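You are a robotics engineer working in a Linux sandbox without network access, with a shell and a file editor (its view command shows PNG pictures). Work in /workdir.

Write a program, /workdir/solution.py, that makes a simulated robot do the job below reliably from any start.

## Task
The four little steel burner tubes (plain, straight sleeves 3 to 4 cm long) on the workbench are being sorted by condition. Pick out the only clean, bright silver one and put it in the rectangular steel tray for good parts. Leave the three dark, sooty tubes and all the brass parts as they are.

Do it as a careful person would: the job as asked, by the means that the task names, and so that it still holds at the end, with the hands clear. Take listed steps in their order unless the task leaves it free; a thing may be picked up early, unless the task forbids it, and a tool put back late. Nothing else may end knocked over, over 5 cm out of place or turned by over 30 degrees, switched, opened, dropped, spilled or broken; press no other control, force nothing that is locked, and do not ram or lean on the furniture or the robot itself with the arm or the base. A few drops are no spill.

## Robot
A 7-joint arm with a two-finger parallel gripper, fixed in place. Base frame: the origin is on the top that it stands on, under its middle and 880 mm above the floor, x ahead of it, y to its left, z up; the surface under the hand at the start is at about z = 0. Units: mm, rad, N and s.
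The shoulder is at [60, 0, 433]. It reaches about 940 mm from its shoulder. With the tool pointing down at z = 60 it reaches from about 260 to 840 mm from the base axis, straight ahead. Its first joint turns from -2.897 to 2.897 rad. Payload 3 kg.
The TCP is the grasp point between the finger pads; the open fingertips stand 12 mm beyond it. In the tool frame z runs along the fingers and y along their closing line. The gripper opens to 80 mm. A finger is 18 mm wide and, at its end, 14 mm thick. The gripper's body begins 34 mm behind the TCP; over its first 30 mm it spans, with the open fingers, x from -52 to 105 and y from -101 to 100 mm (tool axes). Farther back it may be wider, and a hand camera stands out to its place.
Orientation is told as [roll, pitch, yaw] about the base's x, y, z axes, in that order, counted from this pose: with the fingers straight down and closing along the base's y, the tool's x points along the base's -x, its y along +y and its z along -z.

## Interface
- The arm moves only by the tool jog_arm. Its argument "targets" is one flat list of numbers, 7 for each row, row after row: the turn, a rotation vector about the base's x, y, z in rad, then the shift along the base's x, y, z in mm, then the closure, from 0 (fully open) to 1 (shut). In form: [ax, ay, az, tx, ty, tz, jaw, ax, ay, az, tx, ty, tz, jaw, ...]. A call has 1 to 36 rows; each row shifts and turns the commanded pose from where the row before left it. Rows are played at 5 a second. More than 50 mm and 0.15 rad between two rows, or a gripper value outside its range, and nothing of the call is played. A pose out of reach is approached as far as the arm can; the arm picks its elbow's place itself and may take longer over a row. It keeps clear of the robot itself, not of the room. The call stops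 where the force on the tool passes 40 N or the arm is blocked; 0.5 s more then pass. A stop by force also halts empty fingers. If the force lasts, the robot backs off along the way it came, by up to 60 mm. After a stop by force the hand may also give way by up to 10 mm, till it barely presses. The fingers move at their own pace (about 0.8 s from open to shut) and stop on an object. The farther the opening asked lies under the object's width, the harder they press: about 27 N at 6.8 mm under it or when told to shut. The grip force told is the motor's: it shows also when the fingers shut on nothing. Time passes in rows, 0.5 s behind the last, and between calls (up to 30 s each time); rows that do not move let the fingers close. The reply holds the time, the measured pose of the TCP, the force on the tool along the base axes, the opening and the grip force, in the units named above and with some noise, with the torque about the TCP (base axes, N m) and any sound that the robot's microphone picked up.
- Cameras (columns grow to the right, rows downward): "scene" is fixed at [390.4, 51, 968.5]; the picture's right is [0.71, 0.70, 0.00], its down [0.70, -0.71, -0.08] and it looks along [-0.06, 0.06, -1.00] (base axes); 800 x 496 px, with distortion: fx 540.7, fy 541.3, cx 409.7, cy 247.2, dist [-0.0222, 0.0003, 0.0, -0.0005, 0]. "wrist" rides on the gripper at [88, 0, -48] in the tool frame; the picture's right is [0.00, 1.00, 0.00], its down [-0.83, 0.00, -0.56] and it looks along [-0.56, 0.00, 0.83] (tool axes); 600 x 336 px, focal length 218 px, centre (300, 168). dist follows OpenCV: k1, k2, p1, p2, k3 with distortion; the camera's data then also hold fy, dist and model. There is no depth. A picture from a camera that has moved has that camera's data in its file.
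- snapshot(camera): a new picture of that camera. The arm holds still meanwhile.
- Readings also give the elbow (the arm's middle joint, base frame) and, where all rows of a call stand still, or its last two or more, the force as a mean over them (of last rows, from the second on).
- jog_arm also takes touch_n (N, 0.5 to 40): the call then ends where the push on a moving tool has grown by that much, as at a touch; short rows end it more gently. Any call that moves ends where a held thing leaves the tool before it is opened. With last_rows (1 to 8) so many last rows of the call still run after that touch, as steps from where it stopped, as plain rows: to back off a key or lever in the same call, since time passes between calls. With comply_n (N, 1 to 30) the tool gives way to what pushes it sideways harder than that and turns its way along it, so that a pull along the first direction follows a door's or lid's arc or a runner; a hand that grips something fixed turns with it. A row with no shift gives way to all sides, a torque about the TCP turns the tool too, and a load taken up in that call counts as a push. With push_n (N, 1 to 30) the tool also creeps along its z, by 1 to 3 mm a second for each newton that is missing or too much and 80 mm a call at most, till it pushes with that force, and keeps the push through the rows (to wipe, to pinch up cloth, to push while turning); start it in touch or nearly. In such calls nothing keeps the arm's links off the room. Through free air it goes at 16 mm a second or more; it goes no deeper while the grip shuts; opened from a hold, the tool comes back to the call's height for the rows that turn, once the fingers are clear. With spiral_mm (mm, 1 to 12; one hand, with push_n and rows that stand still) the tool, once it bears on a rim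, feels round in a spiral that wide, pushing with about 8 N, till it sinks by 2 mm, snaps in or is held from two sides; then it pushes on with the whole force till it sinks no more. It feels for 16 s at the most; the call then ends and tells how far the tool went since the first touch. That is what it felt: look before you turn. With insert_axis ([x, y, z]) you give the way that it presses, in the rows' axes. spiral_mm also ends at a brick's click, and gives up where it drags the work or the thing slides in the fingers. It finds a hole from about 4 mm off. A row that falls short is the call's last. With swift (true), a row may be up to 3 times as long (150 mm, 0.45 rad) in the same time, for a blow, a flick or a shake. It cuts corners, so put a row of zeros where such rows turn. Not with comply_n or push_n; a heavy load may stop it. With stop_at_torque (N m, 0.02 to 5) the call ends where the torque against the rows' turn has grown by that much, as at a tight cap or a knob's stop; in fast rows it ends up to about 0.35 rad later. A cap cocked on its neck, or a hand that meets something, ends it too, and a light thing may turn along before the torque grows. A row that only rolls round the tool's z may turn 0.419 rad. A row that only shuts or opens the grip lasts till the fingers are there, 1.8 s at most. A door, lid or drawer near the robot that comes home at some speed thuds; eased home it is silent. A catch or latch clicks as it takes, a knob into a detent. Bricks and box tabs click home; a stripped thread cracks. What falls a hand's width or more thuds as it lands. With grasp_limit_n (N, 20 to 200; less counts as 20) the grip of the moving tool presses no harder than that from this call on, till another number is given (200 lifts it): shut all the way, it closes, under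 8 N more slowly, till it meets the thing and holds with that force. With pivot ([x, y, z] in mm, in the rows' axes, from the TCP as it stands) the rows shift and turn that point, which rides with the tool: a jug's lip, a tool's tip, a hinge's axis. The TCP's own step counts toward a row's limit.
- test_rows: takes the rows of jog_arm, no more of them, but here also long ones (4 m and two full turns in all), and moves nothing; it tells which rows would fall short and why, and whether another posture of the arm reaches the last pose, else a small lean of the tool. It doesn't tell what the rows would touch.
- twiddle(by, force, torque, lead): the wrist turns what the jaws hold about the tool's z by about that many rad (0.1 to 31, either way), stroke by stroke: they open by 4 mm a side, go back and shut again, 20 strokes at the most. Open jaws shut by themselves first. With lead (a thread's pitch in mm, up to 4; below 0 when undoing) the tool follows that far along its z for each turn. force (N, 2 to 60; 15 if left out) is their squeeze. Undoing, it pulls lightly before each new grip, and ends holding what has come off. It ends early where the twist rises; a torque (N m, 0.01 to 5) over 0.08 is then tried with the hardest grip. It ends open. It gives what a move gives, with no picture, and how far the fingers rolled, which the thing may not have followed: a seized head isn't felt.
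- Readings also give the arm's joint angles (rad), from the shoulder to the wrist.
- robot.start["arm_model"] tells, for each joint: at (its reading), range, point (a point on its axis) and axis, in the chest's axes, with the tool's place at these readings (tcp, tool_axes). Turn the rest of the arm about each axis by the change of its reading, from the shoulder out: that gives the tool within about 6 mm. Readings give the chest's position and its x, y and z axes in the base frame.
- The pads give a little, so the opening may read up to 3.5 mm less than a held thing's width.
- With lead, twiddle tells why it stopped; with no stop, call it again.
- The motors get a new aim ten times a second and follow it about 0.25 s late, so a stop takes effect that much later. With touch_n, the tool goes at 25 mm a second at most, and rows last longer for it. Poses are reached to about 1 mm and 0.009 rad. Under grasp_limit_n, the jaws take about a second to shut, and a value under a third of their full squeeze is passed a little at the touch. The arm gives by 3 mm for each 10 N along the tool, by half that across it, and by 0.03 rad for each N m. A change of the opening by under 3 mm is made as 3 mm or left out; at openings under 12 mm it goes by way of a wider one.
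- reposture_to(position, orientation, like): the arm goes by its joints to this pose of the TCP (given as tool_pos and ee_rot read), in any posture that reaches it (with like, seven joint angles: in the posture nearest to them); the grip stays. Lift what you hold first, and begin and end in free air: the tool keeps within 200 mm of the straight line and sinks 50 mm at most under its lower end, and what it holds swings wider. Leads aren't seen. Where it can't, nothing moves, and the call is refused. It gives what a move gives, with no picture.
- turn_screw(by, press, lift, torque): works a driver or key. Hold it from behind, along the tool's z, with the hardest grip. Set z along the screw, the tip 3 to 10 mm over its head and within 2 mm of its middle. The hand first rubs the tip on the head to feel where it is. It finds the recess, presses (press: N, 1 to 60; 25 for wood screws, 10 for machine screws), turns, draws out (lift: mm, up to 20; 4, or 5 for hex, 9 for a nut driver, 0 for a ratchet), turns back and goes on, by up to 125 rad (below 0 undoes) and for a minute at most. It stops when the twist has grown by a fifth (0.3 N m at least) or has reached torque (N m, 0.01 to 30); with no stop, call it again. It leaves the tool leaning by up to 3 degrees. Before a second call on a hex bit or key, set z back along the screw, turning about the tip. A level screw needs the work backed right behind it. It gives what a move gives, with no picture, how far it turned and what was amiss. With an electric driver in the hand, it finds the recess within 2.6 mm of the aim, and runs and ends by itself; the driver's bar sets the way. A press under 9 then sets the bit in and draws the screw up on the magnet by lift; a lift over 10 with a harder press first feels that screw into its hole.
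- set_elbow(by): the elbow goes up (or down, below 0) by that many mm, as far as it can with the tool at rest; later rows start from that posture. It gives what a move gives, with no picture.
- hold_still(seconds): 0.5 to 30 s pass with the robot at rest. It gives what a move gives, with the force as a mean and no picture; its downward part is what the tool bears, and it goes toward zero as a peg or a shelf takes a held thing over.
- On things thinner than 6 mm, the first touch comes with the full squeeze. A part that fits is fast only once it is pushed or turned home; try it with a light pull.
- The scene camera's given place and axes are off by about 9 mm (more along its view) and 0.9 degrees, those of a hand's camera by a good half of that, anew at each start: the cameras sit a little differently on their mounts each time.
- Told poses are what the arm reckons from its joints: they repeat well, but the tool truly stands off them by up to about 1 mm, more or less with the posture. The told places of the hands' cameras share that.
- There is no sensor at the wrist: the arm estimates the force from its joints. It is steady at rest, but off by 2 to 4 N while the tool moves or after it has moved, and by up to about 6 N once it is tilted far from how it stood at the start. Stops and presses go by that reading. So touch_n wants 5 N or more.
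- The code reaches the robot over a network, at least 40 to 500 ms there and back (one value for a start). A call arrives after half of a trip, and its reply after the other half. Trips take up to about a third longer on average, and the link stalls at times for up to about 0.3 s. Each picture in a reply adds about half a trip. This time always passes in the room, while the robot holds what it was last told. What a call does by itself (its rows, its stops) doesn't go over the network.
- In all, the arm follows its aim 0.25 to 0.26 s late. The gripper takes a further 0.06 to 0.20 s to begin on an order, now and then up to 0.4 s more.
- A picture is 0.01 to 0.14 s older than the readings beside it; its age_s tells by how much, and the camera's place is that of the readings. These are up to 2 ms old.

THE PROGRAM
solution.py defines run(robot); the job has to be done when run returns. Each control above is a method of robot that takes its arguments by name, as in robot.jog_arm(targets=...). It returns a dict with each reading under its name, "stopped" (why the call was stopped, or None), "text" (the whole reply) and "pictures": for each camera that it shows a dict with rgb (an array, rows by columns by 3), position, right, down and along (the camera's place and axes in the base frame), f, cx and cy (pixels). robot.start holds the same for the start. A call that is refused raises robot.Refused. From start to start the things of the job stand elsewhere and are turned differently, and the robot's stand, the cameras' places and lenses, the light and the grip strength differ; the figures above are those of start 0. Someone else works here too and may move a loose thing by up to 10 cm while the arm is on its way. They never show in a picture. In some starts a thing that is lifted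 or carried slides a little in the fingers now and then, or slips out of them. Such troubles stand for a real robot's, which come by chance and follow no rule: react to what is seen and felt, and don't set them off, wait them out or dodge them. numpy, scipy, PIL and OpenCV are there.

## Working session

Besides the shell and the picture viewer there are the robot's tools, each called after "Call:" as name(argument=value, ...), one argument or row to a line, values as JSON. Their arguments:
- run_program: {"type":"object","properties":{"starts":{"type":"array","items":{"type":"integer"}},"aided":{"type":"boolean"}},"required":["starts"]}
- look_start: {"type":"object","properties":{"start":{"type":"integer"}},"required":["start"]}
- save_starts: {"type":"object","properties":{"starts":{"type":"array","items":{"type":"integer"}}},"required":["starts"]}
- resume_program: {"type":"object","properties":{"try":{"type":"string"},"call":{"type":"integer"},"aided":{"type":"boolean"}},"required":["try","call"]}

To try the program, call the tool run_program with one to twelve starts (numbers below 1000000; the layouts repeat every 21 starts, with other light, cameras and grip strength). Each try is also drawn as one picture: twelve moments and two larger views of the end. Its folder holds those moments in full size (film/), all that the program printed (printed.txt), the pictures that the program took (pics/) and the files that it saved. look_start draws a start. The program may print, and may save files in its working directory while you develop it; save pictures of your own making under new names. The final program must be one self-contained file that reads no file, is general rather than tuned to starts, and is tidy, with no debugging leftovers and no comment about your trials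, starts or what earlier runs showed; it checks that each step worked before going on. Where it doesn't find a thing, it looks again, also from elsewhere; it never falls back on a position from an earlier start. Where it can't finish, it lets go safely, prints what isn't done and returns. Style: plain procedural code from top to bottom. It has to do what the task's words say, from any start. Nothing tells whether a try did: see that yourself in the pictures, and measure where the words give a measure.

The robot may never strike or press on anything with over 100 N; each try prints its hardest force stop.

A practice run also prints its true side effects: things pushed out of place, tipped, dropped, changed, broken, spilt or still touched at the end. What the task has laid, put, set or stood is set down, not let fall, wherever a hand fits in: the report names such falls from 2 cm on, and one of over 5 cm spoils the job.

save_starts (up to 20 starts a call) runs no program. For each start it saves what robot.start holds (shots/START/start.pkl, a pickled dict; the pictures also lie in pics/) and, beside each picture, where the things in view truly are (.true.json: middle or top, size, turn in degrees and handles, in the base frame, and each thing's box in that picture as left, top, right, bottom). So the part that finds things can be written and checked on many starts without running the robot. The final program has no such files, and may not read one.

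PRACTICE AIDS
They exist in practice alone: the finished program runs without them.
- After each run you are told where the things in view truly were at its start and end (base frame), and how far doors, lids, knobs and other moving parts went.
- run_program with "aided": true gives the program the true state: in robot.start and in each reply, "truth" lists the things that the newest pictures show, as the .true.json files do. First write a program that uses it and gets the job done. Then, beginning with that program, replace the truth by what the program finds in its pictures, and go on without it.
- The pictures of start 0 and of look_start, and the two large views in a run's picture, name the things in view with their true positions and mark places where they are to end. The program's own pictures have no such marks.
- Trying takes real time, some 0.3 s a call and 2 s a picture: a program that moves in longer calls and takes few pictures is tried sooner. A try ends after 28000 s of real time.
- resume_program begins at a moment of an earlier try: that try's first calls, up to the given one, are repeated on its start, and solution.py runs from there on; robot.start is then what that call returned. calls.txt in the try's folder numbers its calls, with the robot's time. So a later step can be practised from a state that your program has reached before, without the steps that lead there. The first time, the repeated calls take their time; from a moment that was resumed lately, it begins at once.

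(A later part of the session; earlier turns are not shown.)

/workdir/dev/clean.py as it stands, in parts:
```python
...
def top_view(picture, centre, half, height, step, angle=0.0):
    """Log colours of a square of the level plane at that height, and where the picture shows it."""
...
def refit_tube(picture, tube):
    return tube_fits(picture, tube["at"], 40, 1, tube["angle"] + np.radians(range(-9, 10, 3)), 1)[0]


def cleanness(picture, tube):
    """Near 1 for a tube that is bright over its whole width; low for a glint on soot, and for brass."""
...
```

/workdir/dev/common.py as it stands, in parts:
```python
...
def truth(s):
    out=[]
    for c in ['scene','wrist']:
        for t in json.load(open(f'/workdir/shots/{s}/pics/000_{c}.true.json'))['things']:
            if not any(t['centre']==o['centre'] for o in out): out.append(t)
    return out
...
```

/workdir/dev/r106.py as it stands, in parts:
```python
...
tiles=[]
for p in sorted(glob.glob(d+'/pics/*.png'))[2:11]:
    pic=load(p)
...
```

View /workdir/dev/v106.png

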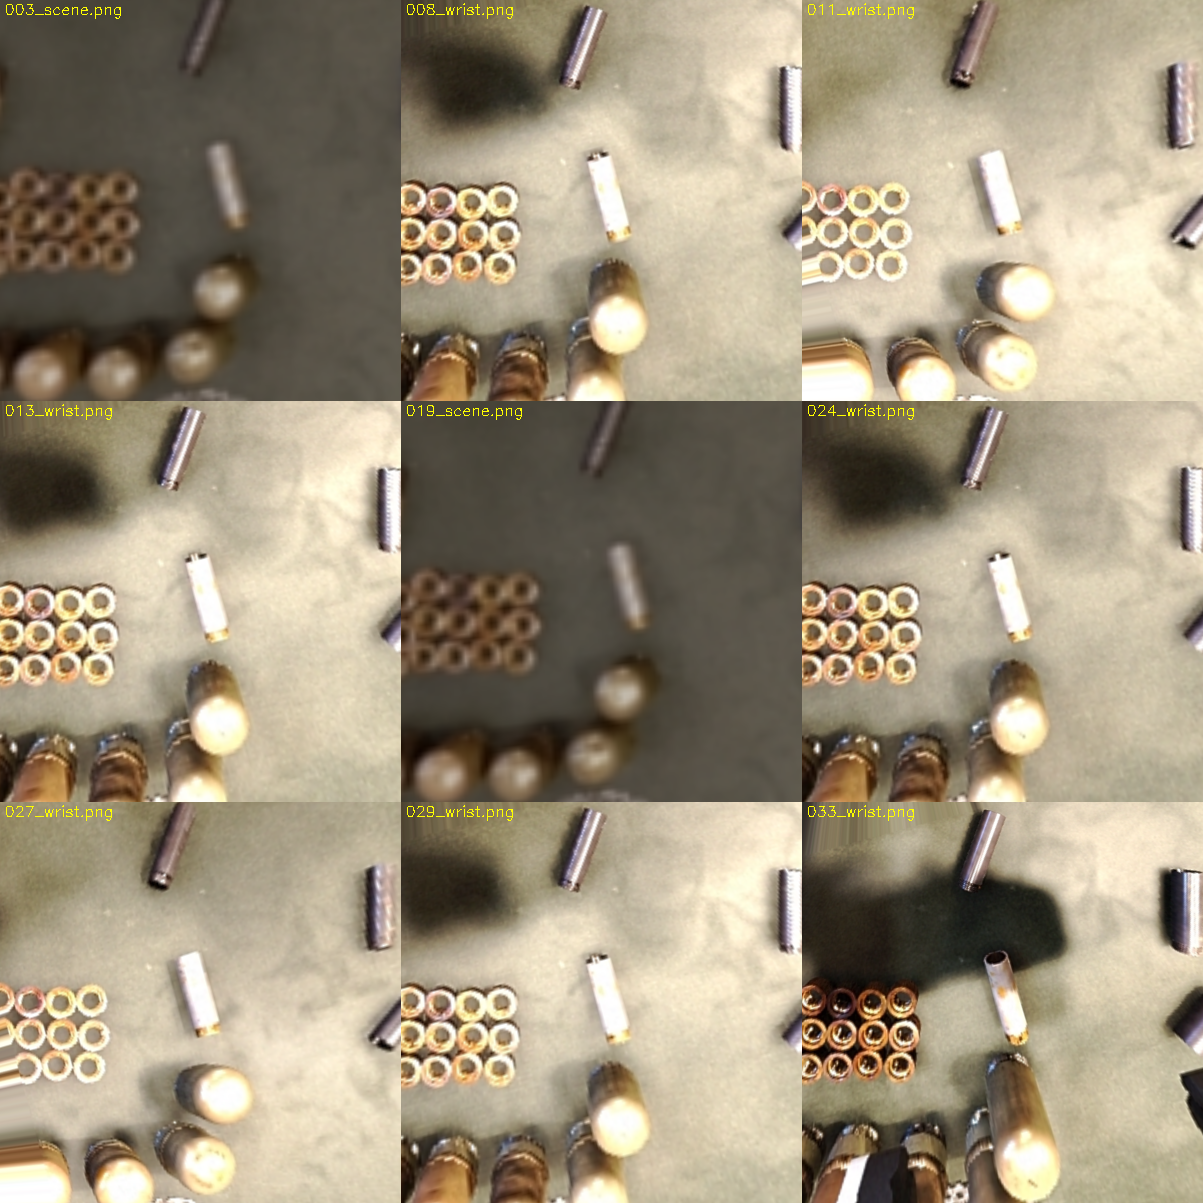

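```bash
cd /workdir/dev && ls; cat e5.py; nproc; ls ../runs | tr '\n' ' '
```

```text
O.pkl
clean.py
clean_v1.py
clean_v2.py
collect.py
common.py
e.py
e2.py
e3.py
e4.py
e5.py
ev.py
f.py
f2.py
fk.py
g.py
h.py
h2.py
h_fault.py
h_hover.py
m0.png
m1.png
m2.png
m3.png
mkdev.py
mkhook.py
o.png
post.py
r106.py
rep.py
t.py
v1.py
v106.png
v2.py
v3.py
v4.py
vis.py
w.png
from common import *
from clean import *
import common,sys
from multiprocessing import Pool
cv2.setNumThreads(1)
D=[]
later={('010',1):(638,-55),('010',2):(449,-35),('010',3):(399,58),('010',16):(365,-21),('010',11):(406,144),('009',11):(407,159),('008',0):(274,194),('008',1):(381,99),('008',3):(396,83)}
for pat in ('006','007','008','009','010'):
  for s,L in runs(pat).items():
    c=np.array([t for t in truth(s%21) if t.get('yaw')==164][0]['centre'][:2])
    looks=[l for l in L if l['tag']=='look']; seen=[]
    for i,l in enumerate(looks[:-1]):
        if l['tool'][2]<150 or l['p']['rgb'].max()==0: continue
        if i>4:
            if (pat,s) not in later: break
            c=np.array(later[pat,s]); k=np.append(l['tool'],100*np.array(l['p']['right']))
            if any(np.linalg.norm(k-o)<25 for o in seen): continue
            seen.append(k)
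        D.append((pat,s,i,l,c))
def f(j):
    pat,s,i,l,c=D[j]; p=dict(l['p'],clear=np.float32(l['p']['clear']))
    near=l['tool'][2]<250; centre=np.array(l['tool'][:2]) if near else MIDDLE_OF_REACH
    rim=find_tray(p,centre,240,0.5) if near else find_tray(p,centre,500,0.56)
    p=without_tray(p,rim)
    T=[refit_tube(p,t) for t in tube_fits(p,centre,170 if near else 500,2,np.radians(range(0,360,12)),20)]
    sc=[(cleanness(p,t),np.linalg.norm(t['at']-c)<36,t['score'],t['at']) for t in T]
    return max([(a,b) for a,y,b,_ in sc if y]+[(-1,0)]),max([(a,tuple(np.int32(at).tolist())) for a,y,b,at in sc if not y]),rim is not None
if __name__=='__main__':
  R=Pool(8).map(f,range(len(D)))
  for name,sel in(('scene',lambda d:d[2]==0),('close',lambda d:0<d[2]<4 and d[3]['tool'][2]<250)):
    r=[x for d,x in zip(D,R) if sel(d)]; print(name,len(r),'true min',np.round(sorted(x[0][0] for x in r)[:4],2),'false max',np.round(sorted(x[1][0] for x in r)[-6:],2))
  print([(d[0],d[1],d[2],round(x[1][0],2),x[1][1]) for d,x in zip(D,R) if x[1][0]>0.33].__repr__().replace('np.float64','').replace('np.float32',''))
  o={}
  for d,x in zip(D,R):
    if d[2]>4: o.setdefault(d[:2],[]).append(f"{d[3]['cam'][0]}{d[3]['tool'][2]:.0f}{'T' if x[2] else ''}:{x[0][0]:.2f}({x[0][1]:.2f})/{x[1][0]:.2f}")
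  for k in o: print(k,*o[k])
2
003_start2 004_start0 004_start1 004_start10 004_start11 004_start12 004_start3 004_start4 004_start5 004_start6 004_start7 004_start8 004_start9 005_start13 005_start14 005_start16 005_start18 005_start2 005_start29 006_start45 006_start50 006_start53 006_start56 007_start40 007_start41 007_start42 007_start43 007_start46 007_start48 007_start49 007_start56 008_start0 008_start1 008_start2 008_start3 008_start4 008_start5 008_start6 008_start7 009_start10 009_start11 009_start12 009_start13 009_start14 009_start8 009_start9 010_start1 010_start11 010_start16 010_start2 010_start3 011_start1 011_start15 011_start19 011_start2 012_start16 012_start53 013_start100 013_start101 013_start102 013_start103 013_start104 013_start105 013_start106 013_start107 013_start108 013_start109 013_start110 
```

Call:
run_program(
  starts=[111,112,113,114,115,116,117,118,119,120],
)

```text
start 111: the program ran to its end; ended at 67 s after 32 calls; force stops 0; side effects: none; picture: runs/014_start111/film.png
truly, at the start (base frame, mm): burner tube middle [326.0, 206.0, 6.0], turned 164.0 degrees; steel parts tray middle [633.0, -77.0, 11.0], turned -158.0 degrees; domed cap middle [282.0, 293.0, 25.0], turned 0.0 degrees; domed cap middle [246.0, 294.0, 25.0], turned 0.0 degrees; domed cap middle [318.0, 284.0, 24.0], turned 0.0 degrees; domed cap middle [215.0, 294.0, 26.0], turned 0.0 degrees; air chamber middle [193.0, 334.0, 21.0], turned -33.0 degrees; perforated disc middle [313.0, 357.0, 1.0], turned 0.0 degrees; short domed cap middle [329.0, 254.0, 20.0], turned 0.0 degrees; air chamber middle [150.0, 335.0, 21.0], turned 55.0 degrees; knurled ring nut middle [270.0, 242.0, 4.0], turned 0.0 degrees; knurled ring nut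 middle [254.0, 241.0, 4.0], turned 0.0 degrees; knurled ring nut middle [238.0, 243.0, 4.0], turned 0.0 degrees; burner nozzle middle [163.0, 273.0, 17.0], turned 0.0 degrees; knurled ring nut middle [223.0, 243.0, 4.0], turned 0.0 degrees; knurled ring nut middle [273.0, 226.0, 4.0], turned 0.0 degrees
truly, at the end (base frame, mm): burner tube middle [631.0, -83.0, 10.0], turned 144.0 degrees; steel parts tray middle [633.0, -77.0, 11.0], turned -159.0 degrees; clamp ram middle [630.0, 190.0, 170.0], slid to 0.0 (shut 0.0, open 32.0); sealing pad middle [630.0, 190.0, 103.0], slid to -0.0 (shut 0.0, open 13.0); hand pump middle [730.0, 180.0, 123.0], slid to -0.0 (shut 0.0, open 40.0); clamp lever middle [608.0, 210.0, 210.0], turned to 0.0 degrees (shut 0.0, open 90.0); vent button middle [685.0, 170.0, 32.0], slid to -0.0 (shut 0.0, open 4.0); lid of the wax tin middle [820.0, 130.0, 20.0], turned 0.0 degrees; tin of wax middle [820.0, 130.0, 11.0], turned 0.0 degrees; gauge needle middle [708.0, 248.0, 103.0], turned to -0.0 degrees (shut 0.0, open 275.0); burner tube middle [420.0, 161.0, 6.0], turned 0.0 degrees; short burner tube middle [430.0, 218.0, 7.0], turned 40.0 degrees; burner tube middle [313.0, 130.0, 6.0], turned 20.0 degrees
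truly, parts that move: top left small parts cabinet drawer slides from 0 (shut) to 125 (open) mm: 0 at the start, 0 to 0 on the way, 0 at the end; second left small parts cabinet drawer slides from 0 (shut) to 125 (open) mm: 0 at the start, 0 to 0 on the way, 0 at the end; clamp lever turns from 0 (shut) to 90 (open) degrees: 0 at the start, 0 to 0 on the way, 0 at the end; vent button slides from 0 (shut) to 4 (open) mm: -0 at the start, -0 to -0 on the way, -0 at the end; sealing pad slides from 0 (shut) to 13 (open) mm: -0 at the start, -0 to -0 on the way, -0 at the end; hand pump slides from 0 (shut) to 40 (open) mm: -0 at the start, -0 to -0 on the way, -0 at the end; clamp ram slides from 0 (shut) to 32 (open) mm: 0 at the start, 0 to 0 on the way, 0 at the end; gauge needle turns from 0 (shut) to 275 (open) degrees: -0 at the start, -0 to -0 on the way, -0 at the end
Done: the clean tube lies in the tray.

start 112: the program ran to its end; ended at 72 s after 31 calls; force stops 0; side effects: none; picture: runs/014_start112/film.png
truly, at the start (base frame, mm): burner tube middle [226.0, 256.0, 6.0], turned 164.0 degrees; steel parts tray middle [407.0, 6.0, 11.0], turned -8.0 degrees; clamp lever middle [508.0, 260.0, 210.0], turned to 0.0 degrees (shut 0.0, open 90.0); clamp ram middle [530.0, 240.0, 170.0], slid to 0.0 (shut 0.0, open 32.0); hand pump middle [630.0, 230.0, 123.0], slid to -0.0 (shut 0.0, open 40.0); sealing pad middle [530.0, 240.0, 103.0], slid to -0.0 (shut 0.0, open 13.0); vent button middle [585.0, 220.0, 32.0], slid to -0.0 (shut 0.0, open 4.0); gauge needle middle [608.0, 298.0, 103.0], turned to -0.0 degrees (shut 0.0, open 275.0); lid of the wax tin middle [720.0, 180.0, 20.0], turned 0.0 degrees; tin of wax middle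 [720.0, 180.0, 11.0], turned 0.0 degrees; burner tube middle [320.0, 211.0, 6.0], turned 0.0 degrees
truly, at the end (base frame, mm): burner tube middle [406.0, 0.0, 10.0], turned -177.0 degrees; steel parts tray middle [407.0, 6.0, 11.0], turned -8.0 degrees; clamp ram middle [530.0, 240.0, 170.0], slid to 0.0 (shut 0.0, open 32.0); clamp lever middle [508.0, 260.0, 210.0], turned to 0.0 degrees (shut 0.0, open 90.0); sealing pad middle [530.0, 240.0, 103.0], slid to -0.0 (shut 0.0, open 13.0); burner tube middle [320.0, 211.0, 6.0], turned 0.0 degrees; burner tube middle [213.0, 180.0, 6.0], turned 20.0 degrees; hand pump middle [630.0, 230.0, 123.0], slid to -0.0 (shut 0.0, open 40.0); short burner tube middle [330.0, 268.0, 7.0], turned 40.0 degrees; short domed cap middle [229.0, 304.0, 20.0], turned 0.0 degrees; knurled ring nut middle [171.0, 258.0, 4.0], turned 0.0 degrees; lid of the wax tin middle [720.0, 180.0, 20.0], turned 0.0 degrees; knurled ring nut middle [156.0, 259.0, 4.0], turned 0.0 degrees; tin of wax middle [720.0, 180.0, 11.0], turned 0.0 degrees; knurled ring nut middle [173.0, 276.0, 4.0], turned 0.0 degrees; knurled ring nut middle [140.0, 259.0, 4.0], turned 0.0 degrees
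truly, parts that move: clamp lever turns from 0 (shut) to 90 (open) degrees: 0 at the start, 0 to 0 on the way, 0 at the end; clamp ram slides from 0 (shut) to 32 (open) mm: 0 at the start, 0 to 0 on the way, 0 at the end; hand pump slides from 0 (shut) to 40 (open) mm: -0 at the start, -0 to -0 on the way, -0 at the end; sealing pad slides from 0 (shut) to 13 (open) mm: -0 at the start, -0 to -0 on the way, -0 at the end; vent button slides from 0 (shut) to 4 (open) mm: -0 at the start, -0 to -0 on the way, -0 at the end; gauge needle turns from 0 (shut) to 275 (open) degrees: -0 at the start, -0 to -0 on the way, -0 at the end
Done: the clean tube lies in the tray.

start 113: the program ran to its end; ended at 70 s after 32 calls; force stops 0; side effects: none; picture: runs/014_start113/film.png
truly, at the start (base frame, mm): burner tube middle [326.0, 206.0, 6.0], turned 164.0 degrees; steel parts tray middle [667.0, -101.0, 11.0], turned -6.0 degrees; clamp lever middle [608.0, 210.0, 210.0], turned to 0.0 degrees (shut 0.0, open 90.0); clamp ram middle [630.0, 190.0, 170.0], slid to 0.0 (shut 0.0, open 32.0); sealing pad middle [630.0, 190.0, 103.0], slid to -0.0 (shut 0.0, open 13.0); burner tube middle [420.0, 161.0, 6.0], turned 0.0 degrees; short burner tube middle [430.0, 218.0, 7.0], turned 40.0 degrees; short domed cap middle [329.0, 254.0, 20.0], turned 0.0 degrees; domed cap middle [318.0, 284.0, 24.0], turned 0.0 degrees; burner tube middle [313.0, 130.0, 6.0], turned 20.0 degrees; hand pump middle [730.0, 180.0, 123.0], slid to -0.0 (shut 0.0, open 40.0); gauge needle middle [708.0, 248.0, 103.0], turned to -0.0 degrees (shut 0.0, open 275.0); domed cap middle [282.0, 293.0, 25.0], turned 0.0 degrees; knurled ring nut middle [271.0, 208.0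, 4.0], turned 0.0 degrees; knurled ring nut middle [273.0, 226.0, 4.0], turned 0.0 degrees; vent button middle [685.0, 170.0, 32.0], slid to -0.0 (shut 0.0, open 4.0)
truly, at the end (base frame, mm): burner tube middle [669.0, -103.0, 10.0], turned 0.0 degrees; steel parts tray middle [667.0, -101.0, 11.0], turned -6.0 degrees; clamp ram middle [630.0, 190.0, 170.0], slid to 0.0 (shut 0.0, open 32.0); hand pump middle [730.0, 180.0, 123.0], slid to -0.0 (shut 0.0, open 40.0); sealing pad middle [630.0, 190.0, 103.0], slid to -0.0 (shut 0.0, open 13.0); clamp lever middle [608.0, 210.0, 210.0], turned to 0.0 degrees (shut 0.0, open 90.0); vent button middle [685.0, 170.0, 32.0], slid to -0.0 (shut 0.0, open 4.0); lid of the wax tin middle [820.0, 130.0, 20.0], turned 0.0 degrees; tin of wax middle [820.0, 130.0, 11.0], turned 0.0 degrees; burner tube middle [420.0, 161.0, 6.0], turned 0.0 degrees; brass tube brush middle [1089.0, 10.0, 7.0], turned -8.0 degrees
truly, parts that move: clamp lever turns from 0 (shut) to 90 (open) degrees: 0 at the start, 0 to 0 on the way, 0 at the end; clamp ram slides from 0 (shut) to 32 (open) mm: 0 at the start, 0 to 0 on the way, 0 at the end; sealing pad slides from 0 (shut) to 13 (open) mm: -0 at the start, -0 to -0 on the way, -0 at the end; hand pump slides from 0 (shut) to 40 (open) mm: -0 at the start, -0 to -0 on the way, -0 at the end; gauge needle turns from 0 (shut) to 275 (open) degrees: -0 at the start, -0 to -0 on the way, -0 at the end; vent button slides from 0 (shut) to 4 (open) mm: -0 at the start, -0 to -0 on the way, -0 at the end
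Done: the clean tube lies in the tray.

start 114: the program ran to its end; ended at 67 s after 31 calls; force stops 0; side effects: none; picture: runs/014_start114/film.png
truly, at the start (base frame, mm): burner tube middle [276.0, 206.0, 6.0], turned 164.0 degrees; steel parts tray middle [553.0, -29.0, 11.0], turned -10.0 degrees; clamp lever middle [558.0, 210.0, 210.0], turned to 0.0 degrees (shut 0.0, open 90.0); top left small parts cabinet drawer middle [495.0, 543.0, 248.0], slid to 0.0 (shut 0.0, open 125.0); clamp ram middle [580.0, 190.0, 170.0], slid to 0.0 (shut 0.0, open 32.0); second left small parts cabinet drawer middle [495.0, 543.0, 175.0], slid to 0.0 (shut 0.0, open 125.0); top second small parts cabinet drawer middle [592.0, 543.0, 248.0], slid to 0.0 (shut 0.0, open 125.0); second second small parts cabinet drawer middle [592.0, 543.0, 175.0], slid to 0.0 (shut 0.0, open 125.0); sealing pad middle [580.0, 190.0, 103.0], slid to -0.0 (shut 0.0, open 13.0); third left small parts cabinet drawer middle [495.0, 543.0, 102.0], slid to 0.0 (shut 0.0, open 125.0); 19 mm spanner middle [263.0, 606.0, 399.0], turned -102.0 degrees; top third small parts cabinet drawer middle [689.0, 543.0, 248.0], slid to 0.0 (shut 0.0, open 125.0); third second small parts cabinet drawer middle [592.0, 543.0, 102.0], slid to 0.0 (shut 0.0, open 125.0); short burner tube middle [380.0, 218.0, 7.0], turned 40.0 degrees; second third small parts cabinet drawer middle [689.0, 543.0, 175.0], slid to 0.0 (shut 0.0, open 125.0); hand pump middle [680.0, 180.0, 123.0], slid to -0.0 (shut 0.0, open 40.0)
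truly, at the end (base frame, mm): burner tube middle [554.0, -33.0, 10.0], turned -178.0 degrees; steel parts tray middle [553.0, -29.0, 11.0], turned -10.0 degrees; clamp ram middle [580.0, 190.0, 170.0], slid to 0.0 (shut 0.0, open 32.0); clamp lever middle [558.0, 210.0, 210.0], turned to 0.0 degrees (shut 0.0, open 90.0); sealing pad middle [580.0, 190.0, 103.0], slid to -0.0 (shut 0.0, open 13.0); hand pump middle [680.0, 180.0, 123.0], slid to -0.0 (shut 0.0, open 40.0); vent button middle [635.0, 170.0, 32.0], slid to -0.0 (shut 0.0, open 4.0); gauge needle middle [658.0, 248.0, 103.0], turned to -0.0 degrees (shut 0.0, open 275.0); lid of the wax tin middle [770.0, 130.0, 20.0], turned 0.0 degrees; burner tube middle [370.0, 161.0, 6.0], turned 0.0 degrees; tin of wax middle [770.0, 130.0, 11.0], turned 0.0 degrees; short burner tube middle [380.0, 218.0, 7.0], turned 40.0 degrees; burner tube middle [263.0, 130.0, 6.0], turned 20.0 degrees; short domed cap middle [279.0, 254.0, 20.0], turned 0.0 degrees; brass wire wheel middle [860.0, 280.0, 135.0], turned to 0.0 degrees (shut 0.0, open 360.0)
truly, parts that move: clamp lever turns from 0 (shut) to 90 (open) degrees: 0 at the start, 0 to 0 on the way, 0 at the end; top left small parts cabinet drawer slides from 0 (shut) to 125 (open) mm: 0 at the start, 0 to 0 on the way, 0 at the end; clamp ram slides from 0 (shut) to 32 (open) mm: 0 at the start, 0 to 0 on the way, 0 at the end; second left small parts cabinet drawer slides from 0 (shut) to 125 (open) mm: 0 at the start, 0 to 0 on the way, 0 at the end; top second small parts cabinet drawer slides from 0 (shut) to 125 (open) mm: 0 at the start, 0 to 0 on the way, 0 at the end; second second small parts cabinet drawer slides from 0 (shut) to 125 (open) mm: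 0 at the start, 0 to 0 on the way, 0 at the end; sealing pad slides from 0 (shut) to 13 (open) mm: -0 at the start, -0 to -0 on the way, -0 at the end; third left small parts cabinet drawer slides from 0 (shut) to 125 (open) mm: 0 at the start, 0 to 0 on the way, 0 at the end
Done: the clean tube lies in the tray.

start 115: the program ran to its end; ended at 68 s after 32 calls; force stops 0; side effects: none; picture: runs/014_start115/film.png
truly, at the start (base frame, mm): burner tube middle [276.0, 206.0, 6.0], turned 164.0 degrees; steel parts tray middle [488.0, -52.0, 11.0], turned 6.0 degrees; clamp ram middle [580.0, 190.0, 170.0], slid to 0.0 (shut 0.0, open 32.0); clamp lever middle [558.0, 210.0, 210.0], turned to 0.0 degrees (shut 0.0, open 90.0); sealing pad middle [580.0, 190.0, 103.0], slid to -0.0 (shut 0.0, open 13.0); hand pump middle [680.0, 180.0, 123.0], slid to -0.0 (shut 0.0, open 40.0); vent button middle [635.0, 170.0, 32.0], slid to -0.0 (shut 0.0, open 4.0); burner tube middle [370.0, 161.0, 6.0], turned 0.0 degrees; burner tube middle [263.0, 130.0, 6.0], turned 20.0 degrees; gauge needle middle [658.0, 248.0, 103.0], turned to -0.0 degrees (shut 0.0, open 275.0); lid of the wax tin middle [770.0, 130.0, 20.0], turned 0.0 degrees; short burner tube middle [380.0, 218.0, 7.0], turned 40.0 degrees
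truly, at the end (base frame, mm): burner tube middle [486.0, -54.0, 10.0], turned -178.0 degrees; steel parts tray middle [488.0, -52.0, 11.0], turned 6.0 degrees; clamp ram middle [580.0, 190.0, 170.0], slid to 0.0 (shut 0.0, open 32.0); clamp lever middle [558.0, 210.0, 210.0], turned to 0.0 degrees (shut 0.0, open 90.0); sealing pad middle [580.0, 190.0, 103.0], slid to -0.0 (shut 0.0, open 13.0); burner tube middle [370.0, 161.0, 6.0], turned 0.0 degrees; hand pump middle [680.0, 180.0, 123.0], slid to -0.0 (shut 0.0, open 40.0); vent button middle [635.0, 170.0, 32.0], slid to -0.0 (shut 0.0, open 4.0); burner tube middle [263.0, 130.0, 6.0], turned 20.0 degrees; short burner tube middle [380.0, 218.0, 7.0], turned 40.0 degrees; gauge needle middle [658.0, 248.0, 103.0], turned to -0.0 degrees (shut 0.0, open 275.0); lid of the wax tin middle [770.0, 130.0, 20.0], turned 0.0 degrees; tin of wax middle [770.0, 130.0, 11.0], turned 0.0 degrees; short domed cap middle [279.0, 254.0, 20.0], turned 0.0 degrees; knurled ring nut middle [221.0, 208.0, 4.0], turned 0.0 degrees; knurled ring nut middle [223.0, 226.0, 4.0], turned 0.0 degrees
truly, parts that move: clamp ram slides from 0 (shut) to 32 (open) mm: 0 at the start, 0 to 0 on the way, 0 at the end; clamp lever turns from 0 (shut) to 90 (open) degrees: 0 at the start, 0 to 0 on the way, 0 at the end; sealing pad slides from 0 (shut) to 13 (open) mm: -0 at the start, -0 to -0 on the way, -0 at the end; hand pump slides from 0 (shut) to 40 (open) mm: -0 at the start, -0 to -0 on the way, -0 at the end; vent button slides from 0 (shut) to 4 (open) mm: -0 at the start, -0 to -0 on the way, -0 at the end; gauge needle turns from 0 (shut) to 275 (open) degrees: -0 at the start, -0 to -0 on the way, -0 at the end
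Done: the clean tube lies in the tray.

start 116: the program ran to its end; ended at 60 s after 30 calls; force stops 0; side effects: none; picture: runs/014_start116/film.png
truly, at the start (base frame, mm): burner tube middle [276.0, 256.0, 6.0], turned 164.0 degrees; steel parts tray middle [564.0, 80.0, 11.0], turned -31.0 degrees; clamp lever middle [558.0, 260.0, 210.0], turned to 0.0 degrees (shut 0.0, open 90.0); clamp ram middle [580.0, 240.0, 170.0], slid to 0.0 (shut 0.0, open 32.0); sealing pad middle [580.0, 240.0, 103.0], slid to -0.0 (shut 0.0, open 13.0); hand pump middle [680.0, 230.0, 123.0], slid to -0.0 (shut 0.0, open 40.0); gauge needle middle [658.0, 298.0, 103.0], turned to -0.0 degrees (shut 0.0, open 275.0); vent button middle [635.0, 220.0, 32.0], slid to -0.0 (shut 0.0, open 4.0); burner tube middle [370.0, 211.0, 6.0], turned 0.0 degrees; lid of the wax tin middle [770.0, 180.0, 20.0], turned 0.0 degrees; tin of wax middle [770.0, 180.0, 11.0], turned 0.0 degrees; burner tube middle [263.0, 180.0, 6.0], turned 20.0 degrees; short domed cap middle [279.0, 304.0, 20.0], turned 0.0 degrees; domed cap middle [268.0, 334.0, 24.0], turned 0.0 degrees; knurled ring nut middle [221.0, 258.0, 4.0], turned 0.0 degrees; brass wire wheel middle [860.0, 330.0, 135.0], turned to 0.0 degrees (shut 0.0, open 360.0)
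truly, at the end (base frame, mm): burner tube middle [562.0, 71.0, 10.0], turned -180.0 degrees; steel parts tray middle [564.0, 80.0, 11.0], turned -31.0 degrees; clamp ram middle [580.0, 240.0, 170.0], slid to 0.0 (shut 0.0, open 32.0); clamp lever middle [558.0, 260.0, 210.0], turned to 0.0 degrees (shut 0.0, open 90.0); sealing pad middle [580.0, 240.0, 103.0], slid to -0.0 (shut 0.0, open 13.0); hand pump middle [680.0, 230.0, 123.0], slid to -0.0 (shut 0.0, open 40.0); vent button middle [635.0, 220.0, 32.0], slid to -0.0 (shut 0.0, open 4.0); gauge needle middle [658.0, 298.0, 103.0], turned to -0.0 degrees (shut 0.0, open 275.0); lid of the wax tin middle [770.0, 180.0, 20.0], turned 0.0 degrees; tin of wax middle [770.0, 180.0, 11.0], turned 0.0 degrees; burner tube middle [370.0, 211.0, 6.0], turned 0.0 degrees; short burner tube middle [380.0, 268.0, 7.0], turned 40.0 degrees; burner tube middle [263.0, 180.0, 6.0], turned 20.0 degrees; brass wire wheel middle [860.0, 330.0, 135.0], turned to 0.0 degrees (shut 0.0, open 360.0); short domed cap middle [279.0, 304.0, 20.0], turned 0.0 degrees; domed cap middle [268.0, 334.0, 24.0], turned 0.0 degrees
truly, parts that move: clamp lever turns from 0 (shut) to 90 (open) degrees: 0 at the start, 0 to 0 on the way, 0 at the end; clamp ram slides from 0 (shut) to 32 (open) mm: 0 at the start, 0 to 0 on the way, 0 at the end; sealing pad slides from 0 (shut) to 13 (open) mm: -0 at the start, -0 to -0 on the way, -0 at the end; hand pump slides from 0 (shut) to 40 (open) mm: -0 at the start, -0 to -0 on the way, -0 at the end; gauge needle turns from 0 (shut) to 275 (open) degrees: -0 at the start, -0 to -0 on the way, -0 at the end; vent button slides from 0 (shut) to 4 (open) mm: -0 at the start, -0 to -0 on the way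, -0 at the end; brass wire wheel turns from 0 (shut) to 360 (open) degrees: 0 at the start, 0 to 0 on the way, 0 at the end; top left small parts cabinet drawer slides from 0 (shut) to 125 (open) mm: 0 at the start, 0 to 0 on the way, 0 at the end
Done: the clean tube lies in the tray.

start 117: the program ran to its end; ended at 68 s after 30 calls; force stops 0; side effects: none; picture: runs/014_start117/film.png
truly, at the start (base frame, mm): burner tube middle [226.0, 256.0, 6.0], turned 164.0 degrees; steel parts tray middle [551.0, 46.0, 11.0], turned -69.0 degrees; domed cap middle [182.0, 343.0, 25.0], turned 0.0 degrees; domed cap middle [218.0, 334.0, 24.0], turned 0.0 degrees; domed cap middle [146.0, 344.0, 25.0], turned 0.0 degrees; domed cap middle [115.0, 344.0, 26.0], turned 0.0 degrees; short domed cap middle [229.0, 304.0, 20.0], turned 0.0 degrees; air chamber middle [93.0, 384.0, 21.0], turned -33.0 degrees; perforated disc middle [213.0, 407.0, 1.0], turned 0.0 degrees; knurled ring nut middle [170.0, 292.0, 4.0], turned 0.0 degrees; knurled ring nut middle [154.0, 291.0, 4.0], turned 0.0 degrees; knurled ring nut middle [138.0, 293.0, 4.0], turned 0.0 degrees; knurled ring nut middle [173.0, 276.0, 4.0], turned 0.0 degrees; air chamber middle [50.0, 385.0, 21.0], turned 55.0 degrees; knurled ring nut middle [157.0, 275.0, 4.0], turned 0.0 degrees; knurled ring nut middle [123.0, 293.0, 4.0], turned 0.0 degrees
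truly, at the end (base frame, mm): burner tube middle [550.0, 39.0, 10.0], turned 31.0 degrees; steel parts tray middle [551.0, 46.0, 11.0], turned -69.0 degrees; clamp ram middle [530.0, 240.0, 170.0], slid to 0.0 (shut 0.0, open 32.0); hand pump middle [630.0, 230.0, 123.0], slid to -0.0 (shut 0.0, open 40.0); sealing pad middle [530.0, 240.0, 103.0], slid to -0.0 (shut 0.0, open 13.0); clamp lever middle [508.0, 260.0, 210.0], turned to 0.0 degrees (shut 0.0, open 90.0); vent button middle [585.0, 220.0, 32.0], slid to -0.0 (shut 0.0, open 4.0); gauge needle middle [608.0, 298.0, 103.0], turned to -0.0 degrees (shut 0.0, open 275.0); lid of the wax tin middle [720.0, 180.0, 20.0], turned 0.0 degrees; tin of wax middle [720.0, 180.0, 11.0], turned 0.0 degrees; burner tube middle [320.0, 211.0, 6.0], turned 0.0 degrees; short burner tube middle [330.0, 268.0, 7.0], turned 40.0 degrees; brass wire wheel middle [810.0, 330.0, 135.0], turned to 0.0 degrees (shut 0.0, open 360.0); burner tube middle [213.0, 180.0, 6.0], turned 20.0 degrees; brass tube brush middle [989.0, 60.0, 7.0], turned -8.0 degrees
truly, parts that move: clamp lever turns from 0 (shut) to 90 (open) degrees: 0 at the start, 0 to 0 on the way, 0 at the end; vent button slides from 0 (shut) to 4 (open) mm: -0 at the start, -0 to -0 on the way, -0 at the end; sealing pad slides from 0 (shut) to 13 (open) mm: -0 at the start, -0 to -0 on the way, -0 at the end; hand pump slides from 0 (shut) to 40 (open) mm: -0 at the start, -0 to -0 on the way, -0 at the end; clamp ram slides from 0 (shut) to 32 (open) mm: 0 at the start, 0 to 0 on the way, 0 at the end; gauge needle turns from 0 (shut) to 275 (open) degrees: -0 at the start, -0 to -0 on the way, -0 at the end; brass wire wheel turns from 0 (shut) to 360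 (open) degrees: 0 at the start, 0 to 0 on the way, 0 at the end
Done: the clean tube lies in the tray.

start 118: the program ran to its end; ended at 62 s after 32 calls; force stops 0; side effects: none; picture: runs/014_start118/film.png
truly, at the start (base frame, mm): burner tube middle [276.0, 206.0, 6.0], turned 164.0 degrees; steel parts tray middle [491.0, -48.0, 11.0], turned 178.0 degrees; clamp ram middle [580.0, 190.0, 170.0], slid to 0.0 (shut 0.0, open 32.0); sealing pad middle [580.0, 190.0, 103.0], slid to -0.0 (shut 0.0, open 13.0); burner tube middle [370.0, 161.0, 6.0], turned 0.0 degrees; burner tube middle [263.0, 130.0, 6.0], turned 20.0 degrees; hand pump middle [680.0, 180.0, 123.0], slid to -0.0 (shut 0.0, open 40.0)
truly, at the end (base frame, mm): burner tube middle [490.0, -58.0, 10.0], turned -180.0 degrees; steel parts tray middle [491.0, -48.0, 11.0], turned 178.0 degrees; clamp ram middle [580.0, 190.0, 170.0], slid to 0.0 (shut 0.0, open 32.0); sealing pad middle [580.0, 190.0, 103.0], slid to -0.0 (shut 0.0, open 13.0); burner tube middle [370.0, 161.0, 6.0], turned 0.0 degrees; vent button middle [635.0, 170.0, 32.0], slid to -0.0 (shut 0.0, open 4.0); burner tube middle [263.0, 130.0, 6.0], turned 20.0 degrees; short burner tube middle [380.0, 218.0, 7.0], turned 40.0 degrees; gauge needle middle [658.0, 248.0, 103.0], turned to -0.0 degrees (shut 0.0, open 275.0); lid of the wax tin middle [770.0, 130.0, 20.0], turned 0.0 degrees; tin of wax middle [770.0, 130.0, 11.0], turned 0.0 degrees; short domed cap middle [279.0, 254.0, 20.0], turned 0.0 degrees; knurled ring nut middle [221.0, 208.0, 4.0], turned 0.0 degrees; knurled ring nut middle [223.0, 226.0, 4.0], turned 0.0 degrees; knurled ring nut middle [206.0, 209.0, 4.0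], turned 0.0 degrees; domed cap middle [268.0, 284.0, 24.0], turned 0.0 degrees
truly, parts that move: clamp ram slides from 0 (shut) to 32 (open) mm: 0 at the start, 0 to 0 on the way, 0 at the end; sealing pad slides from 0 (shut) to 13 (open) mm: -0 at the start, -0 to -0 on the way, -0 at the end; hand pump slides from 0 (shut) to 40 (open) mm: -0 at the start, -0 to -0 on the way, -0 at the end; vent button slides from 0 (shut) to 4 (open) mm: -0 at the start, -0 to -0 on the way, -0 at the end; gauge needle turns from 0 (shut) to 275 (open) degrees: -0 at the start, -0 to -0 on the way, -0 at the end
Done: the clean tube lies in the tray.

start 119: the program ran to its end; ended at 57 s after 30 calls; force stops 0; side effects: none; picture: runs/014_start119/film.png
truly, at the start (base frame, mm): burner tube middle [326.0, 206.0, 6.0], turned 164.0 degrees; steel parts tray middle [513.0, -39.0, 11.0], turned 74.0 degrees; clamp ram middle [630.0, 190.0, 170.0], slid to 0.0 (shut 0.0, open 32.0); clamp lever middle [608.0, 210.0, 210.0], turned to 0.0 degrees (shut 0.0, open 90.0); sealing pad middle [630.0, 190.0, 103.0], slid to -0.0 (shut 0.0, open 13.0)
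truly, at the end (base frame, mm): burner tube middle [512.0, -42.0, 10.0], turned 180.0 degrees; steel parts tray middle [513.0, -39.0, 11.0], turned 75.0 degrees; clamp ram middle [630.0, 190.0, 170.0], slid to 0.0 (shut 0.0, open 32.0); clamp lever middle [608.0, 210.0, 210.0], turned to 0.0 degrees (shut 0.0, open 90.0); sealing pad middle [630.0, 190.0, 103.0], slid to -0.0 (shut 0.0, open 13.0); burner tube middle [420.0, 161.0, 6.0], turned 0.0 degrees; hand pump middle [730.0, 180.0, 123.0], slid to -0.0 (shut 0.0, open 40.0); burner tube middle [313.0, 130.0, 6.0], turned 20.0 degrees; short burner tube middle [430.0, 218.0, 7.0], turned 40.0 degrees; gauge needle middle [708.0, 248.0, 103.0], turned to -0.0 degrees (shut 0.0, open 275.0); short domed cap middle [329.0, 254.0, 20.0], turned 0.0 degrees; lid of the wax tin middle [820.0, 130.0, 20.0], turned 0.0 degrees; knurled ring nut middle [271.0, 208.0, 4.0], turned 0.0 degrees; tin of wax middle [820.0, 130.0, 11.0], turned 0.0 degrees; knurled ring nut middle [256.0, 209.0, 4.0], turned 0.0 degrees; knurled ring nut middle [273.0, 226.0, 4.0], turned 0.0 degrees
truly, parts that move: clamp ram slides from 0 (shut) to 32 (open) mm: 0 at the start, 0 to 0 on the way, 0 at the end; clamp lever turns from 0 (shut) to 90 (open) degrees: 0 at the start, 0 to 0 on the way, 0 at the end; sealing pad slides from 0 (shut) to 13 (open) mm: -0 at the start, -0 to -0 on the way, -0 at the end; hand pump slides from 0 (shut) to 40 (open) mm: -0 at the start, -0 to -0 on the way, -0 at the end; gauge needle turns from 0 (shut) to 275 (open) degrees: -0 at the start, -0 to -0 on the way, -0 at the end
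Done: the clean tube lies in the tray.

start 120: the program ran to its end; ended at 59 s after 30 calls; force stops 0; side effects: none; picture: runs/014_start120/film.png
truly, at the start (base frame, mm): burner tube middle [276.0, 206.0, 6.0], turned 164.0 degrees; steel parts tray middle [475.0, -11.0, 11.0], turned 101.0 degrees; clamp lever middle [558.0, 210.0, 210.0], turned to 0.0 degrees (shut 0.0, open 90.0); clamp ram middle [580.0, 190.0, 170.0], slid to 0.0 (shut 0.0, open 32.0); sealing pad middle [580.0, 190.0, 103.0], slid to -0.0 (shut 0.0, open 13.0); hand pump middle [680.0, 180.0, 123.0], slid to -0.0 (shut 0.0, open 40.0); vent button middle [635.0, 170.0, 32.0], slid to -0.0 (shut 0.0, open 4.0); burner tube middle [370.0, 161.0, 6.0], turned 0.0 degrees; short burner tube middle [380.0, 218.0, 7.0], turned 40.0 degrees; lid of the wax tin middle [770.0, 130.0, 20.0], turned 0.0 degrees; tin of wax middle [770.0, 130.0, 11.0], turned 0.0 degrees; burner tube middle [263.0, 130.0, 6.0], turned 20.0 degrees; short domed cap middle [279.0, 254.0, 20.0], turned 0.0 degrees; domed cap middle [268.0, 284.0, 24.0], turned 0.0 degrees; knurled ring nut middle [221.0, 208.0, 4.0], turned 0.0 degrees; knurled ring nut middle [223.0, 226.0, 4.0], turned 0.0 degrees
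truly, at the end (base frame, mm): burner tube middle [474.0, -11.0, 10.0], turned -180.0 degrees; steel parts tray middle [475.0, -11.0, 11.0], turned 101.0 degrees; clamp ram middle [580.0, 190.0, 170.0], slid to 0.0 (shut 0.0, open 32.0); clamp lever middle [558.0, 210.0, 210.0], turned to 0.0 degrees (shut 0.0, open 90.0); sealing pad middle [580.0, 190.0, 103.0], slid to -0.0 (shut 0.0, open 13.0); burner tube middle [370.0, 161.0, 6.0], turned 0.0 degrees; hand pump middle [680.0, 180.0, 123.0], slid to -0.0 (shut 0.0, open 40.0); vent button middle [635.0, 170.0, 32.0], slid to -0.0 (shut 0.0, open 4.0); short burner tube middle [380.0, 218.0, 7.0], turned 40.0 degrees; burner tube middle [263.0, 130.0, 6.0], turned 20.0 degrees; lid of the wax tin middle [770.0, 130.0, 20.0], turned 0.0 degrees; short domed cap middle [279.0, 254.0, 20.0], turned 0.0 degrees; tin of wax middle [770.0, 130.0, 11.0], turned 0.0 degrees; knurled ring nut middle [221.0, 208.0, 4.0], turned 0.0 degrees; knurled ring nut middle [223.0, 226.0, 4.0], turned 0.0 degrees; knurled ring nut middle [206.0, 209.0, 4.0], turned 0.0 degrees
truly, parts that move: clamp lever turns from 0 (shut) to 90 (open) degrees: 0 at the start, 0 to 0 on the way, 0 at the end; clamp ram slides from 0 (shut) to 32 (open) mm: 0 at the start, 0 to 0 on the way, 0 at the end; sealing pad slides from 0 (shut) to 13 (open) mm: -0 at the start, -0 to -0 on the way, -0 at the end; hand pump slides from 0 (shut) to 40 (open) mm: -0 at the start, -0 to -0 on the way, -0 at the end; vent button slides from 0 (shut) to 4 (open) mm: -0 at the start, -0 to -0 on the way, -0 at the end
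Done: the clean tube lies in the tray.
```

```bash
cd /workdir/dev && cp clean.py clean_v3.py && cat common.py && cat > lib2.py <<'EOF'
import sys, json, glob, os, re, numpy as np, cv2, importlib.util
from PIL import Image
from common import truth
cv2.setNumThreads(1)
def module(path):
    spec=importlib.util.spec_from_file_location('S',path); S=importlib.util.module_from_spec(spec); spec.loader.exec_module(S); return S
def load(p,width=80,gain=1.0):
    j=json.load(open(p.replace('.png','.json')))
    pic={k:(np.array(v) if isinstance(v,list) else v) for k,v in j.items()}
    pic['rgb']=np.array(Image.open(p).convert('RGB'))
    if gain!=1: pic['rgb']=np.uint8(np.clip(pic['rgb']*gain,0,255))
    pic['clear']=np.ones(pic['rgb'].shape[:2],np.float32)
    if 'wrist' in p:
        span=0.2+width/190
        fingers=pic['f']*np.array([(-span,0.2),(span,0.2),(span+0.35,0.8),(-span-0.35,0.8)])
        cv2.fillPoly(pic['clear'],[np.int32(fingers+(pic['cx'],pic['cy']))],0)
    return pic
def starts():
    out={}
    for d in sorted(glob.glob('/workdir/runs/*')):
        n,s=re.match(r'.*/(\d+)_start(\d+)',d).groups()
        if int(n)>=6: out[int(s)]=d
    return out
def tube_at(s):
    return np.array([t for t in truth(s%21) if t.get('yaw')==164][0]['centre'][:2],float)
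def pics(d): return sorted(glob.glob(d+'/pics/*.png'))[2:]
EOF
cat > e6.py <<'EOF'
from lib2 import *
S=module('/workdir/dev/clean_v3.py')
rows=[]
for s,d in starts().items():
    c=tube_at(s); r=[]
    for p in pics(d)[:5]:
        pic=load(p)
        t=S.refit_tube(pic,{'at':c,'angle':np.radians(75)})
        view,_=S.top_view(pic,t['at'],24,6,1,t['angle']); ticks=np.arange(-24,25)
        g=view.mean(axis=2); m=np.median(g[abs(ticks)>=12]); b=np.percentile(g[np.ix_(abs(ticks)<=3,abs(ticks+2)<=13)],30)
        r.append((np.exp(m)-8,np.exp(b)-8,t['score'],S.cleanness(pic,t)))
    rows.append((s,r))
rows.sort(key=lambda x:-max(a[0] for a in x[1][1:4]))
for s,r in rows: print(f'{s:4d}',' | '.join(f'{a:3.0f} {b:3.0f} {c:.2f} {d:.2f}' for a,b,c,d in r))
EOF
python3 e6.py
```

```text
import pickle,json,numpy as np,cv2
from PIL import Image
def load(s): return pickle.load(open(f'/workdir/shots/{s}/start.pkl','rb'))
def truth(s):
    out=[]
    for c in ['scene','wrist']:
        for t in json.load(open(f'/workdir/shots/{s}/pics/000_{c}.true.json'))['things']:
            if not any(t['centre']==o['centre'] for o in out): out.append(t)
    return out
def project(p,X):
    d=np.asarray(X,float)-np.asarray(p['position'])
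    z=d@np.asarray(p['along']); x=d@np.asarray(p['right'])/z; y=d@np.asarray(p['down'])/z
    k1,k2,p1,p2,k3=p.get('dist',np.zeros(5))
    r=x*x+y*y; g=1+k1*r+k2*r*r+k3*r**3
    xd=x*g+2*p1*x*y+p2*(r+2*x*x); yd=y*g+p1*(r+2*y*y)+2*p2*x*y
    return np.stack([p['f']*xd+p['cx'],p.get('fy',p['f'])*yd+p['cy']],-1)
def ortho(p,c,half,z,res):
    a=np.arange(-half,half,res)
    X,Y=np.meshgrid(c[0]+a,c[1]-a)
    uv=project(p,np.stack([X,Y,np.full_like(X,z)],-1)).astype(np.float32)
    return cv2.remap(p['rgb'],uv[...,0],uv[...,1],cv2.INTER_CUBIC)
import glob,os
def runs(pat='004'):
    out={}
    for d in sorted(glob.glob(f'/workdir/runs/{pat}_start*'),key=lambda d:int(d.split('start')[-1])):
        if os.path.exists(d+'/log.pkl'): out[int(d.split('start')[-1])]=pickle.load(open(d+'/log.pkl','rb'))
    return out
def sheet(ims,n,name):
    ims=list(ims)
    while len(ims)%n: ims.append(np.zeros_like(ims[0]))
    Image.fromarray(np.vstack([np.hstack(ims[i:i+n]) for i in range(0,len(ims),n)])).save(name)
def label(im,t):
    im=np.ascontiguousarray(im); cv2.putText(im,str(t),(3,14),0,0.45,(0,255,255),1); return im
 106  76 143 0.75 1.00 | 201 252 0.60 0.41 | 203 254 0.60 0.45 | 204 253 0.59 0.35 |  75 143 0.75 1.00
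 108 109 186 0.83 1.00 | 133 220 0.71 0.92 | 130 226 0.72 0.94 | 144 233 0.70 0.87 |  96 112 0.44 0.08
 120 119 212 0.79 0.98 | 126 213 0.67 0.81 | 142 226 0.66 0.82 | 137 223 0.69 0.87 |  86  97 0.49 0.15
 103 102 188 0.83 1.00 | 116 181 0.76 1.00 | 136 197 0.75 1.00 | 141 221 0.74 0.98 |  95  99 0.50 0.13
   4 107 185 0.78 1.00 | 134 223 0.73 0.97 | 120 177 0.72 0.93 | 109 179 0.77 0.97 |  81 102 0.45 0.19
 116 104 187 0.74 0.99 | 134 212 0.66 0.82 | 125 211 0.70 0.90 | 116 183 0.67 0.83 |  81 109 0.46 0.21
  53 116 187 0.82 1.00 | 134 217 0.74 0.99 | 113 177 0.74 0.97 | 117 190 0.76 1.00 |  88 108 0.48 0.26
 110  95 183 0.78 1.00 | 119 188 0.74 0.94 | 132 219 0.74 0.99 | 133 212 0.77 1.00 |  92 102 0.54 0.26
 102  95 166 0.78 1.00 | 131 214 0.72 0.94 | 131 219 0.68 0.86 | 132 216 0.72 0.93 |  82 105 0.46 0.17
 114 121 208 0.77 1.00 | 132 195 0.76 1.00 | 124 210 0.77 1.00 | 124 187 0.76 1.00 |  84  95 0.54 0.24
   3 116 187 0.77 0.97 | 131 220 0.78 0.99 | 123 205 0.75 1.00 | 127 216 0.78 1.00 |  80  88 0.56 0.24
 115 118 192 0.80 0.96 | 116 190 0.78 0.97 | 130 210 0.75 1.00 | 115 182 0.76 1.00 |  86  92 0.55 0.23
  46 106 194 0.82 1.00 | 113 187 0.75 1.00 | 116 181 0.72 0.94 | 129 211 0.76 1.00 |  89  99 0.51 0.22
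  13  96 167 0.83 1.00 | 126 200 0.75 1.00 | 128 205 0.73 0.97 | 118 188 0.74 0.97 |  92 102 0.48 0.22
 105  88 153 0.74 0.99 | 120 194 0.76 1.00 | 116 212 0.71 0.92 | 127 205 0.73 0.96 |  75 100 0.52 0.19
  43  89 190 0.65 0.81 | 118 192 0.77 0.99 | 127 210 0.71 0.93 | 123 203 0.74 0.99 |  78  89 0.48 0.08
   9 103 185 0.74 0.97 | 127 202 0.78 1.00 | 107 193 0.75 1.00 | 110 182 0.80 1.00 |  67  79 0.57 0.31
 112  98 176 0.80 1.00 | 124 188 0.75 1.00 | 115 197 0.76 1.00 | 120 194 0.77 0.98 |  78  90 0.52 0.18
  49  87 176 0.73 0.95 | 124 206 0.76 1.00 | 107 174 0.70 0.90 | 112 196 0.73 0.93 |  70  79 0.46 0.03
   5 125 204 0.79 1.00 | 108 186 0.78 1.00 | 122 213 0.75 1.00 | 119 206 0.75 0.98 |  79  95 0.55 0.28
   6  74 156 0.75 1.00 | 101 190 0.71 0.91 | 120 205 0.74 0.99 | 122 203 0.74 0.99 |  23  99 0.59 0.25
   8 105 203 0.79 1.00 | 117 182 0.79 1.00 | 121 199 0.75 0.99 | 118 190 0.77 1.00 |  82  95 0.56 0.26
 100  89 163 0.75 1.00 | 119 184 0.74 0.98 | 120 204 0.70 0.90 | 113 179 0.75 1.00 |  73  94 0.47 0.21
 109  69 118 0.74 0.98 | 119 185 0.73 0.96 | 116 197 0.73 0.96 | 115 180 0.74 0.97 |  61  75 0.56 0.20
  15  99 170 0.74 0.98 | 119 189 0.72 0.95 | 102 190 0.70 0.90 | 114 194 0.74 0.97 |  61  84 0.50 0.22
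 107  99 176 0.73 0.97 | 117 210 0.72 0.89 | 112 200 0.72 0.93 | 119 198 0.73 0.96 |  70  85 0.46 0.22
  48  93 145 0.50 0.51 | 113 202 0.77 0.97 | 119 200 0.73 0.96 | 117 191 0.78 1.00 |  81  95 0.50 0.23
  19 102 169 0.77 1.00 | 118 195 0.71 0.92 | 102 179 0.72 0.94 | 107 183 0.76 1.00 |  65  86 0.52 0.28
  40  87 170 0.73 0.96 | 116 200 0.77 0.99 | 117 199 0.72 0.95 | 117 197 0.77 1.00 |  76  99 0.51 0.26
  42  80 177 0.70 0.89 | 110 189 0.78 1.00 | 104 180 0.71 0.92 | 117 197 0.78 1.00 |  72  92 0.59 0.51
  41 105 191 0.77 1.00 | 116 187 0.74 0.98 | 112 189 0.70 0.91 | 113 186 0.77 1.00 |  79 100 0.50 0.30
 113 100 177 0.65 0.81 | 108 173 0.76 1.00 | 116 182 0.71 0.92 | 107 175 0.77 1.00 |  69  78 0.52 0.21
  12 100 189 0.73 0.95 | 110 182 0.69 0.84 | 116 199 0.71 0.92 | 107 181 0.70 0.87 |  77  87 0.44 0.05
 119 103 188 0.84 1.00 | 108 163 0.76 1.00 | 114 182 0.75 1.00 | 116 179 0.77 0.97 |  79  95 0.52 0.25
  45  95 173 0.77 1.00 | 115 196 0.77 1.00 | 116 199 0.74 0.99 | 103 165 0.78 0.94 |  74  73 0.52 0.08
  11  96 179 0.75 1.00 |  97 179 0.74 0.97 | 115 199 0.67 0.84 | 108 187 0.76 1.00 |  62  82 0.47 0.23
 104  93 171 0.76 1.00 | 113 186 0.76 1.00 | 112 198 0.74 0.98 | 115 187 0.77 1.00 |  68  87 0.54 0.33
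  16 106 182 0.81 1.00 | 115 178 0.74 0.96 | 115 191 0.74 0.99 | 111 175 0.74 0.98 |  69  86 0.48 0.19
 101  89 160 0.76 1.00 | 106 188 0.76 0.98 | 106 163 0.68 0.87 | 114 203 0.74 0.97 |  83  95 0.49 0.09
  56 101 187 0.76 1.00 |  98 164 0.75 1.00 | 113 167 0.70 0.90 | 110 183 0.74 0.93 |  65  83 0.46 0.17
 117  94 179 0.71 0.92 | 104 196 0.74 0.97 | 112 183 0.69 0.89 | 107 198 0.75 0.96 |  65  92 0.47 0.20
  50 106 183 0.73 0.96 | 111 180 0.76 1.00 |  99 179 0.72 0.95 |  99 166 0.75 1.00 |  57  72 0.48 0.16
 111  94 168 0.73 0.96 | 111 182 0.75 0.99 | 101 175 0.76 1.00 | 111 182 0.75 0.98 |  64  81 0.52 0.23
  10 130 202 0.76 0.96 | 107 181 0.73 0.96 | 109 193 0.73 0.95 | 108 188 0.75 0.99 |  70 100 0.49 0.32
   1  98 185 0.83 1.00 | 108 179 0.74 0.98 | 101 182 0.72 0.94 | 108 176 0.74 0.98 |  62  87 0.50 0.23
 118  99 200 0.80 1.00 | 103 176 0.73 0.97 |  93 174 0.68 0.85 |  97 165 0.75 0.99 |  56  78 0.42 0.18
   0 101 187 0.70 0.90 | 103 195 0.73 0.92 | 100 175 0.75 1.00 | 103 179 0.77 0.96 |  67  82 0.54 0.35
  14  90 172 0.72 0.93 | 102 161 0.70 0.89 |  96 172 0.72 0.94 |  98 157 0.74 0.98 |  58  75 0.52 0.26
   7  96 162 0.82 1.00 |  85 168 0.75 0.99 |  77 168 0.60 0.69 |  91 151 0.76 1.00 |  94 162 0.70 0.91
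   2 100 179 0.79 0.99 |  64 111 0.74 0.97 |  59 109 0.68 0.85 |  60 108 0.75 1.00 |  39  50 0.54 0.30
```

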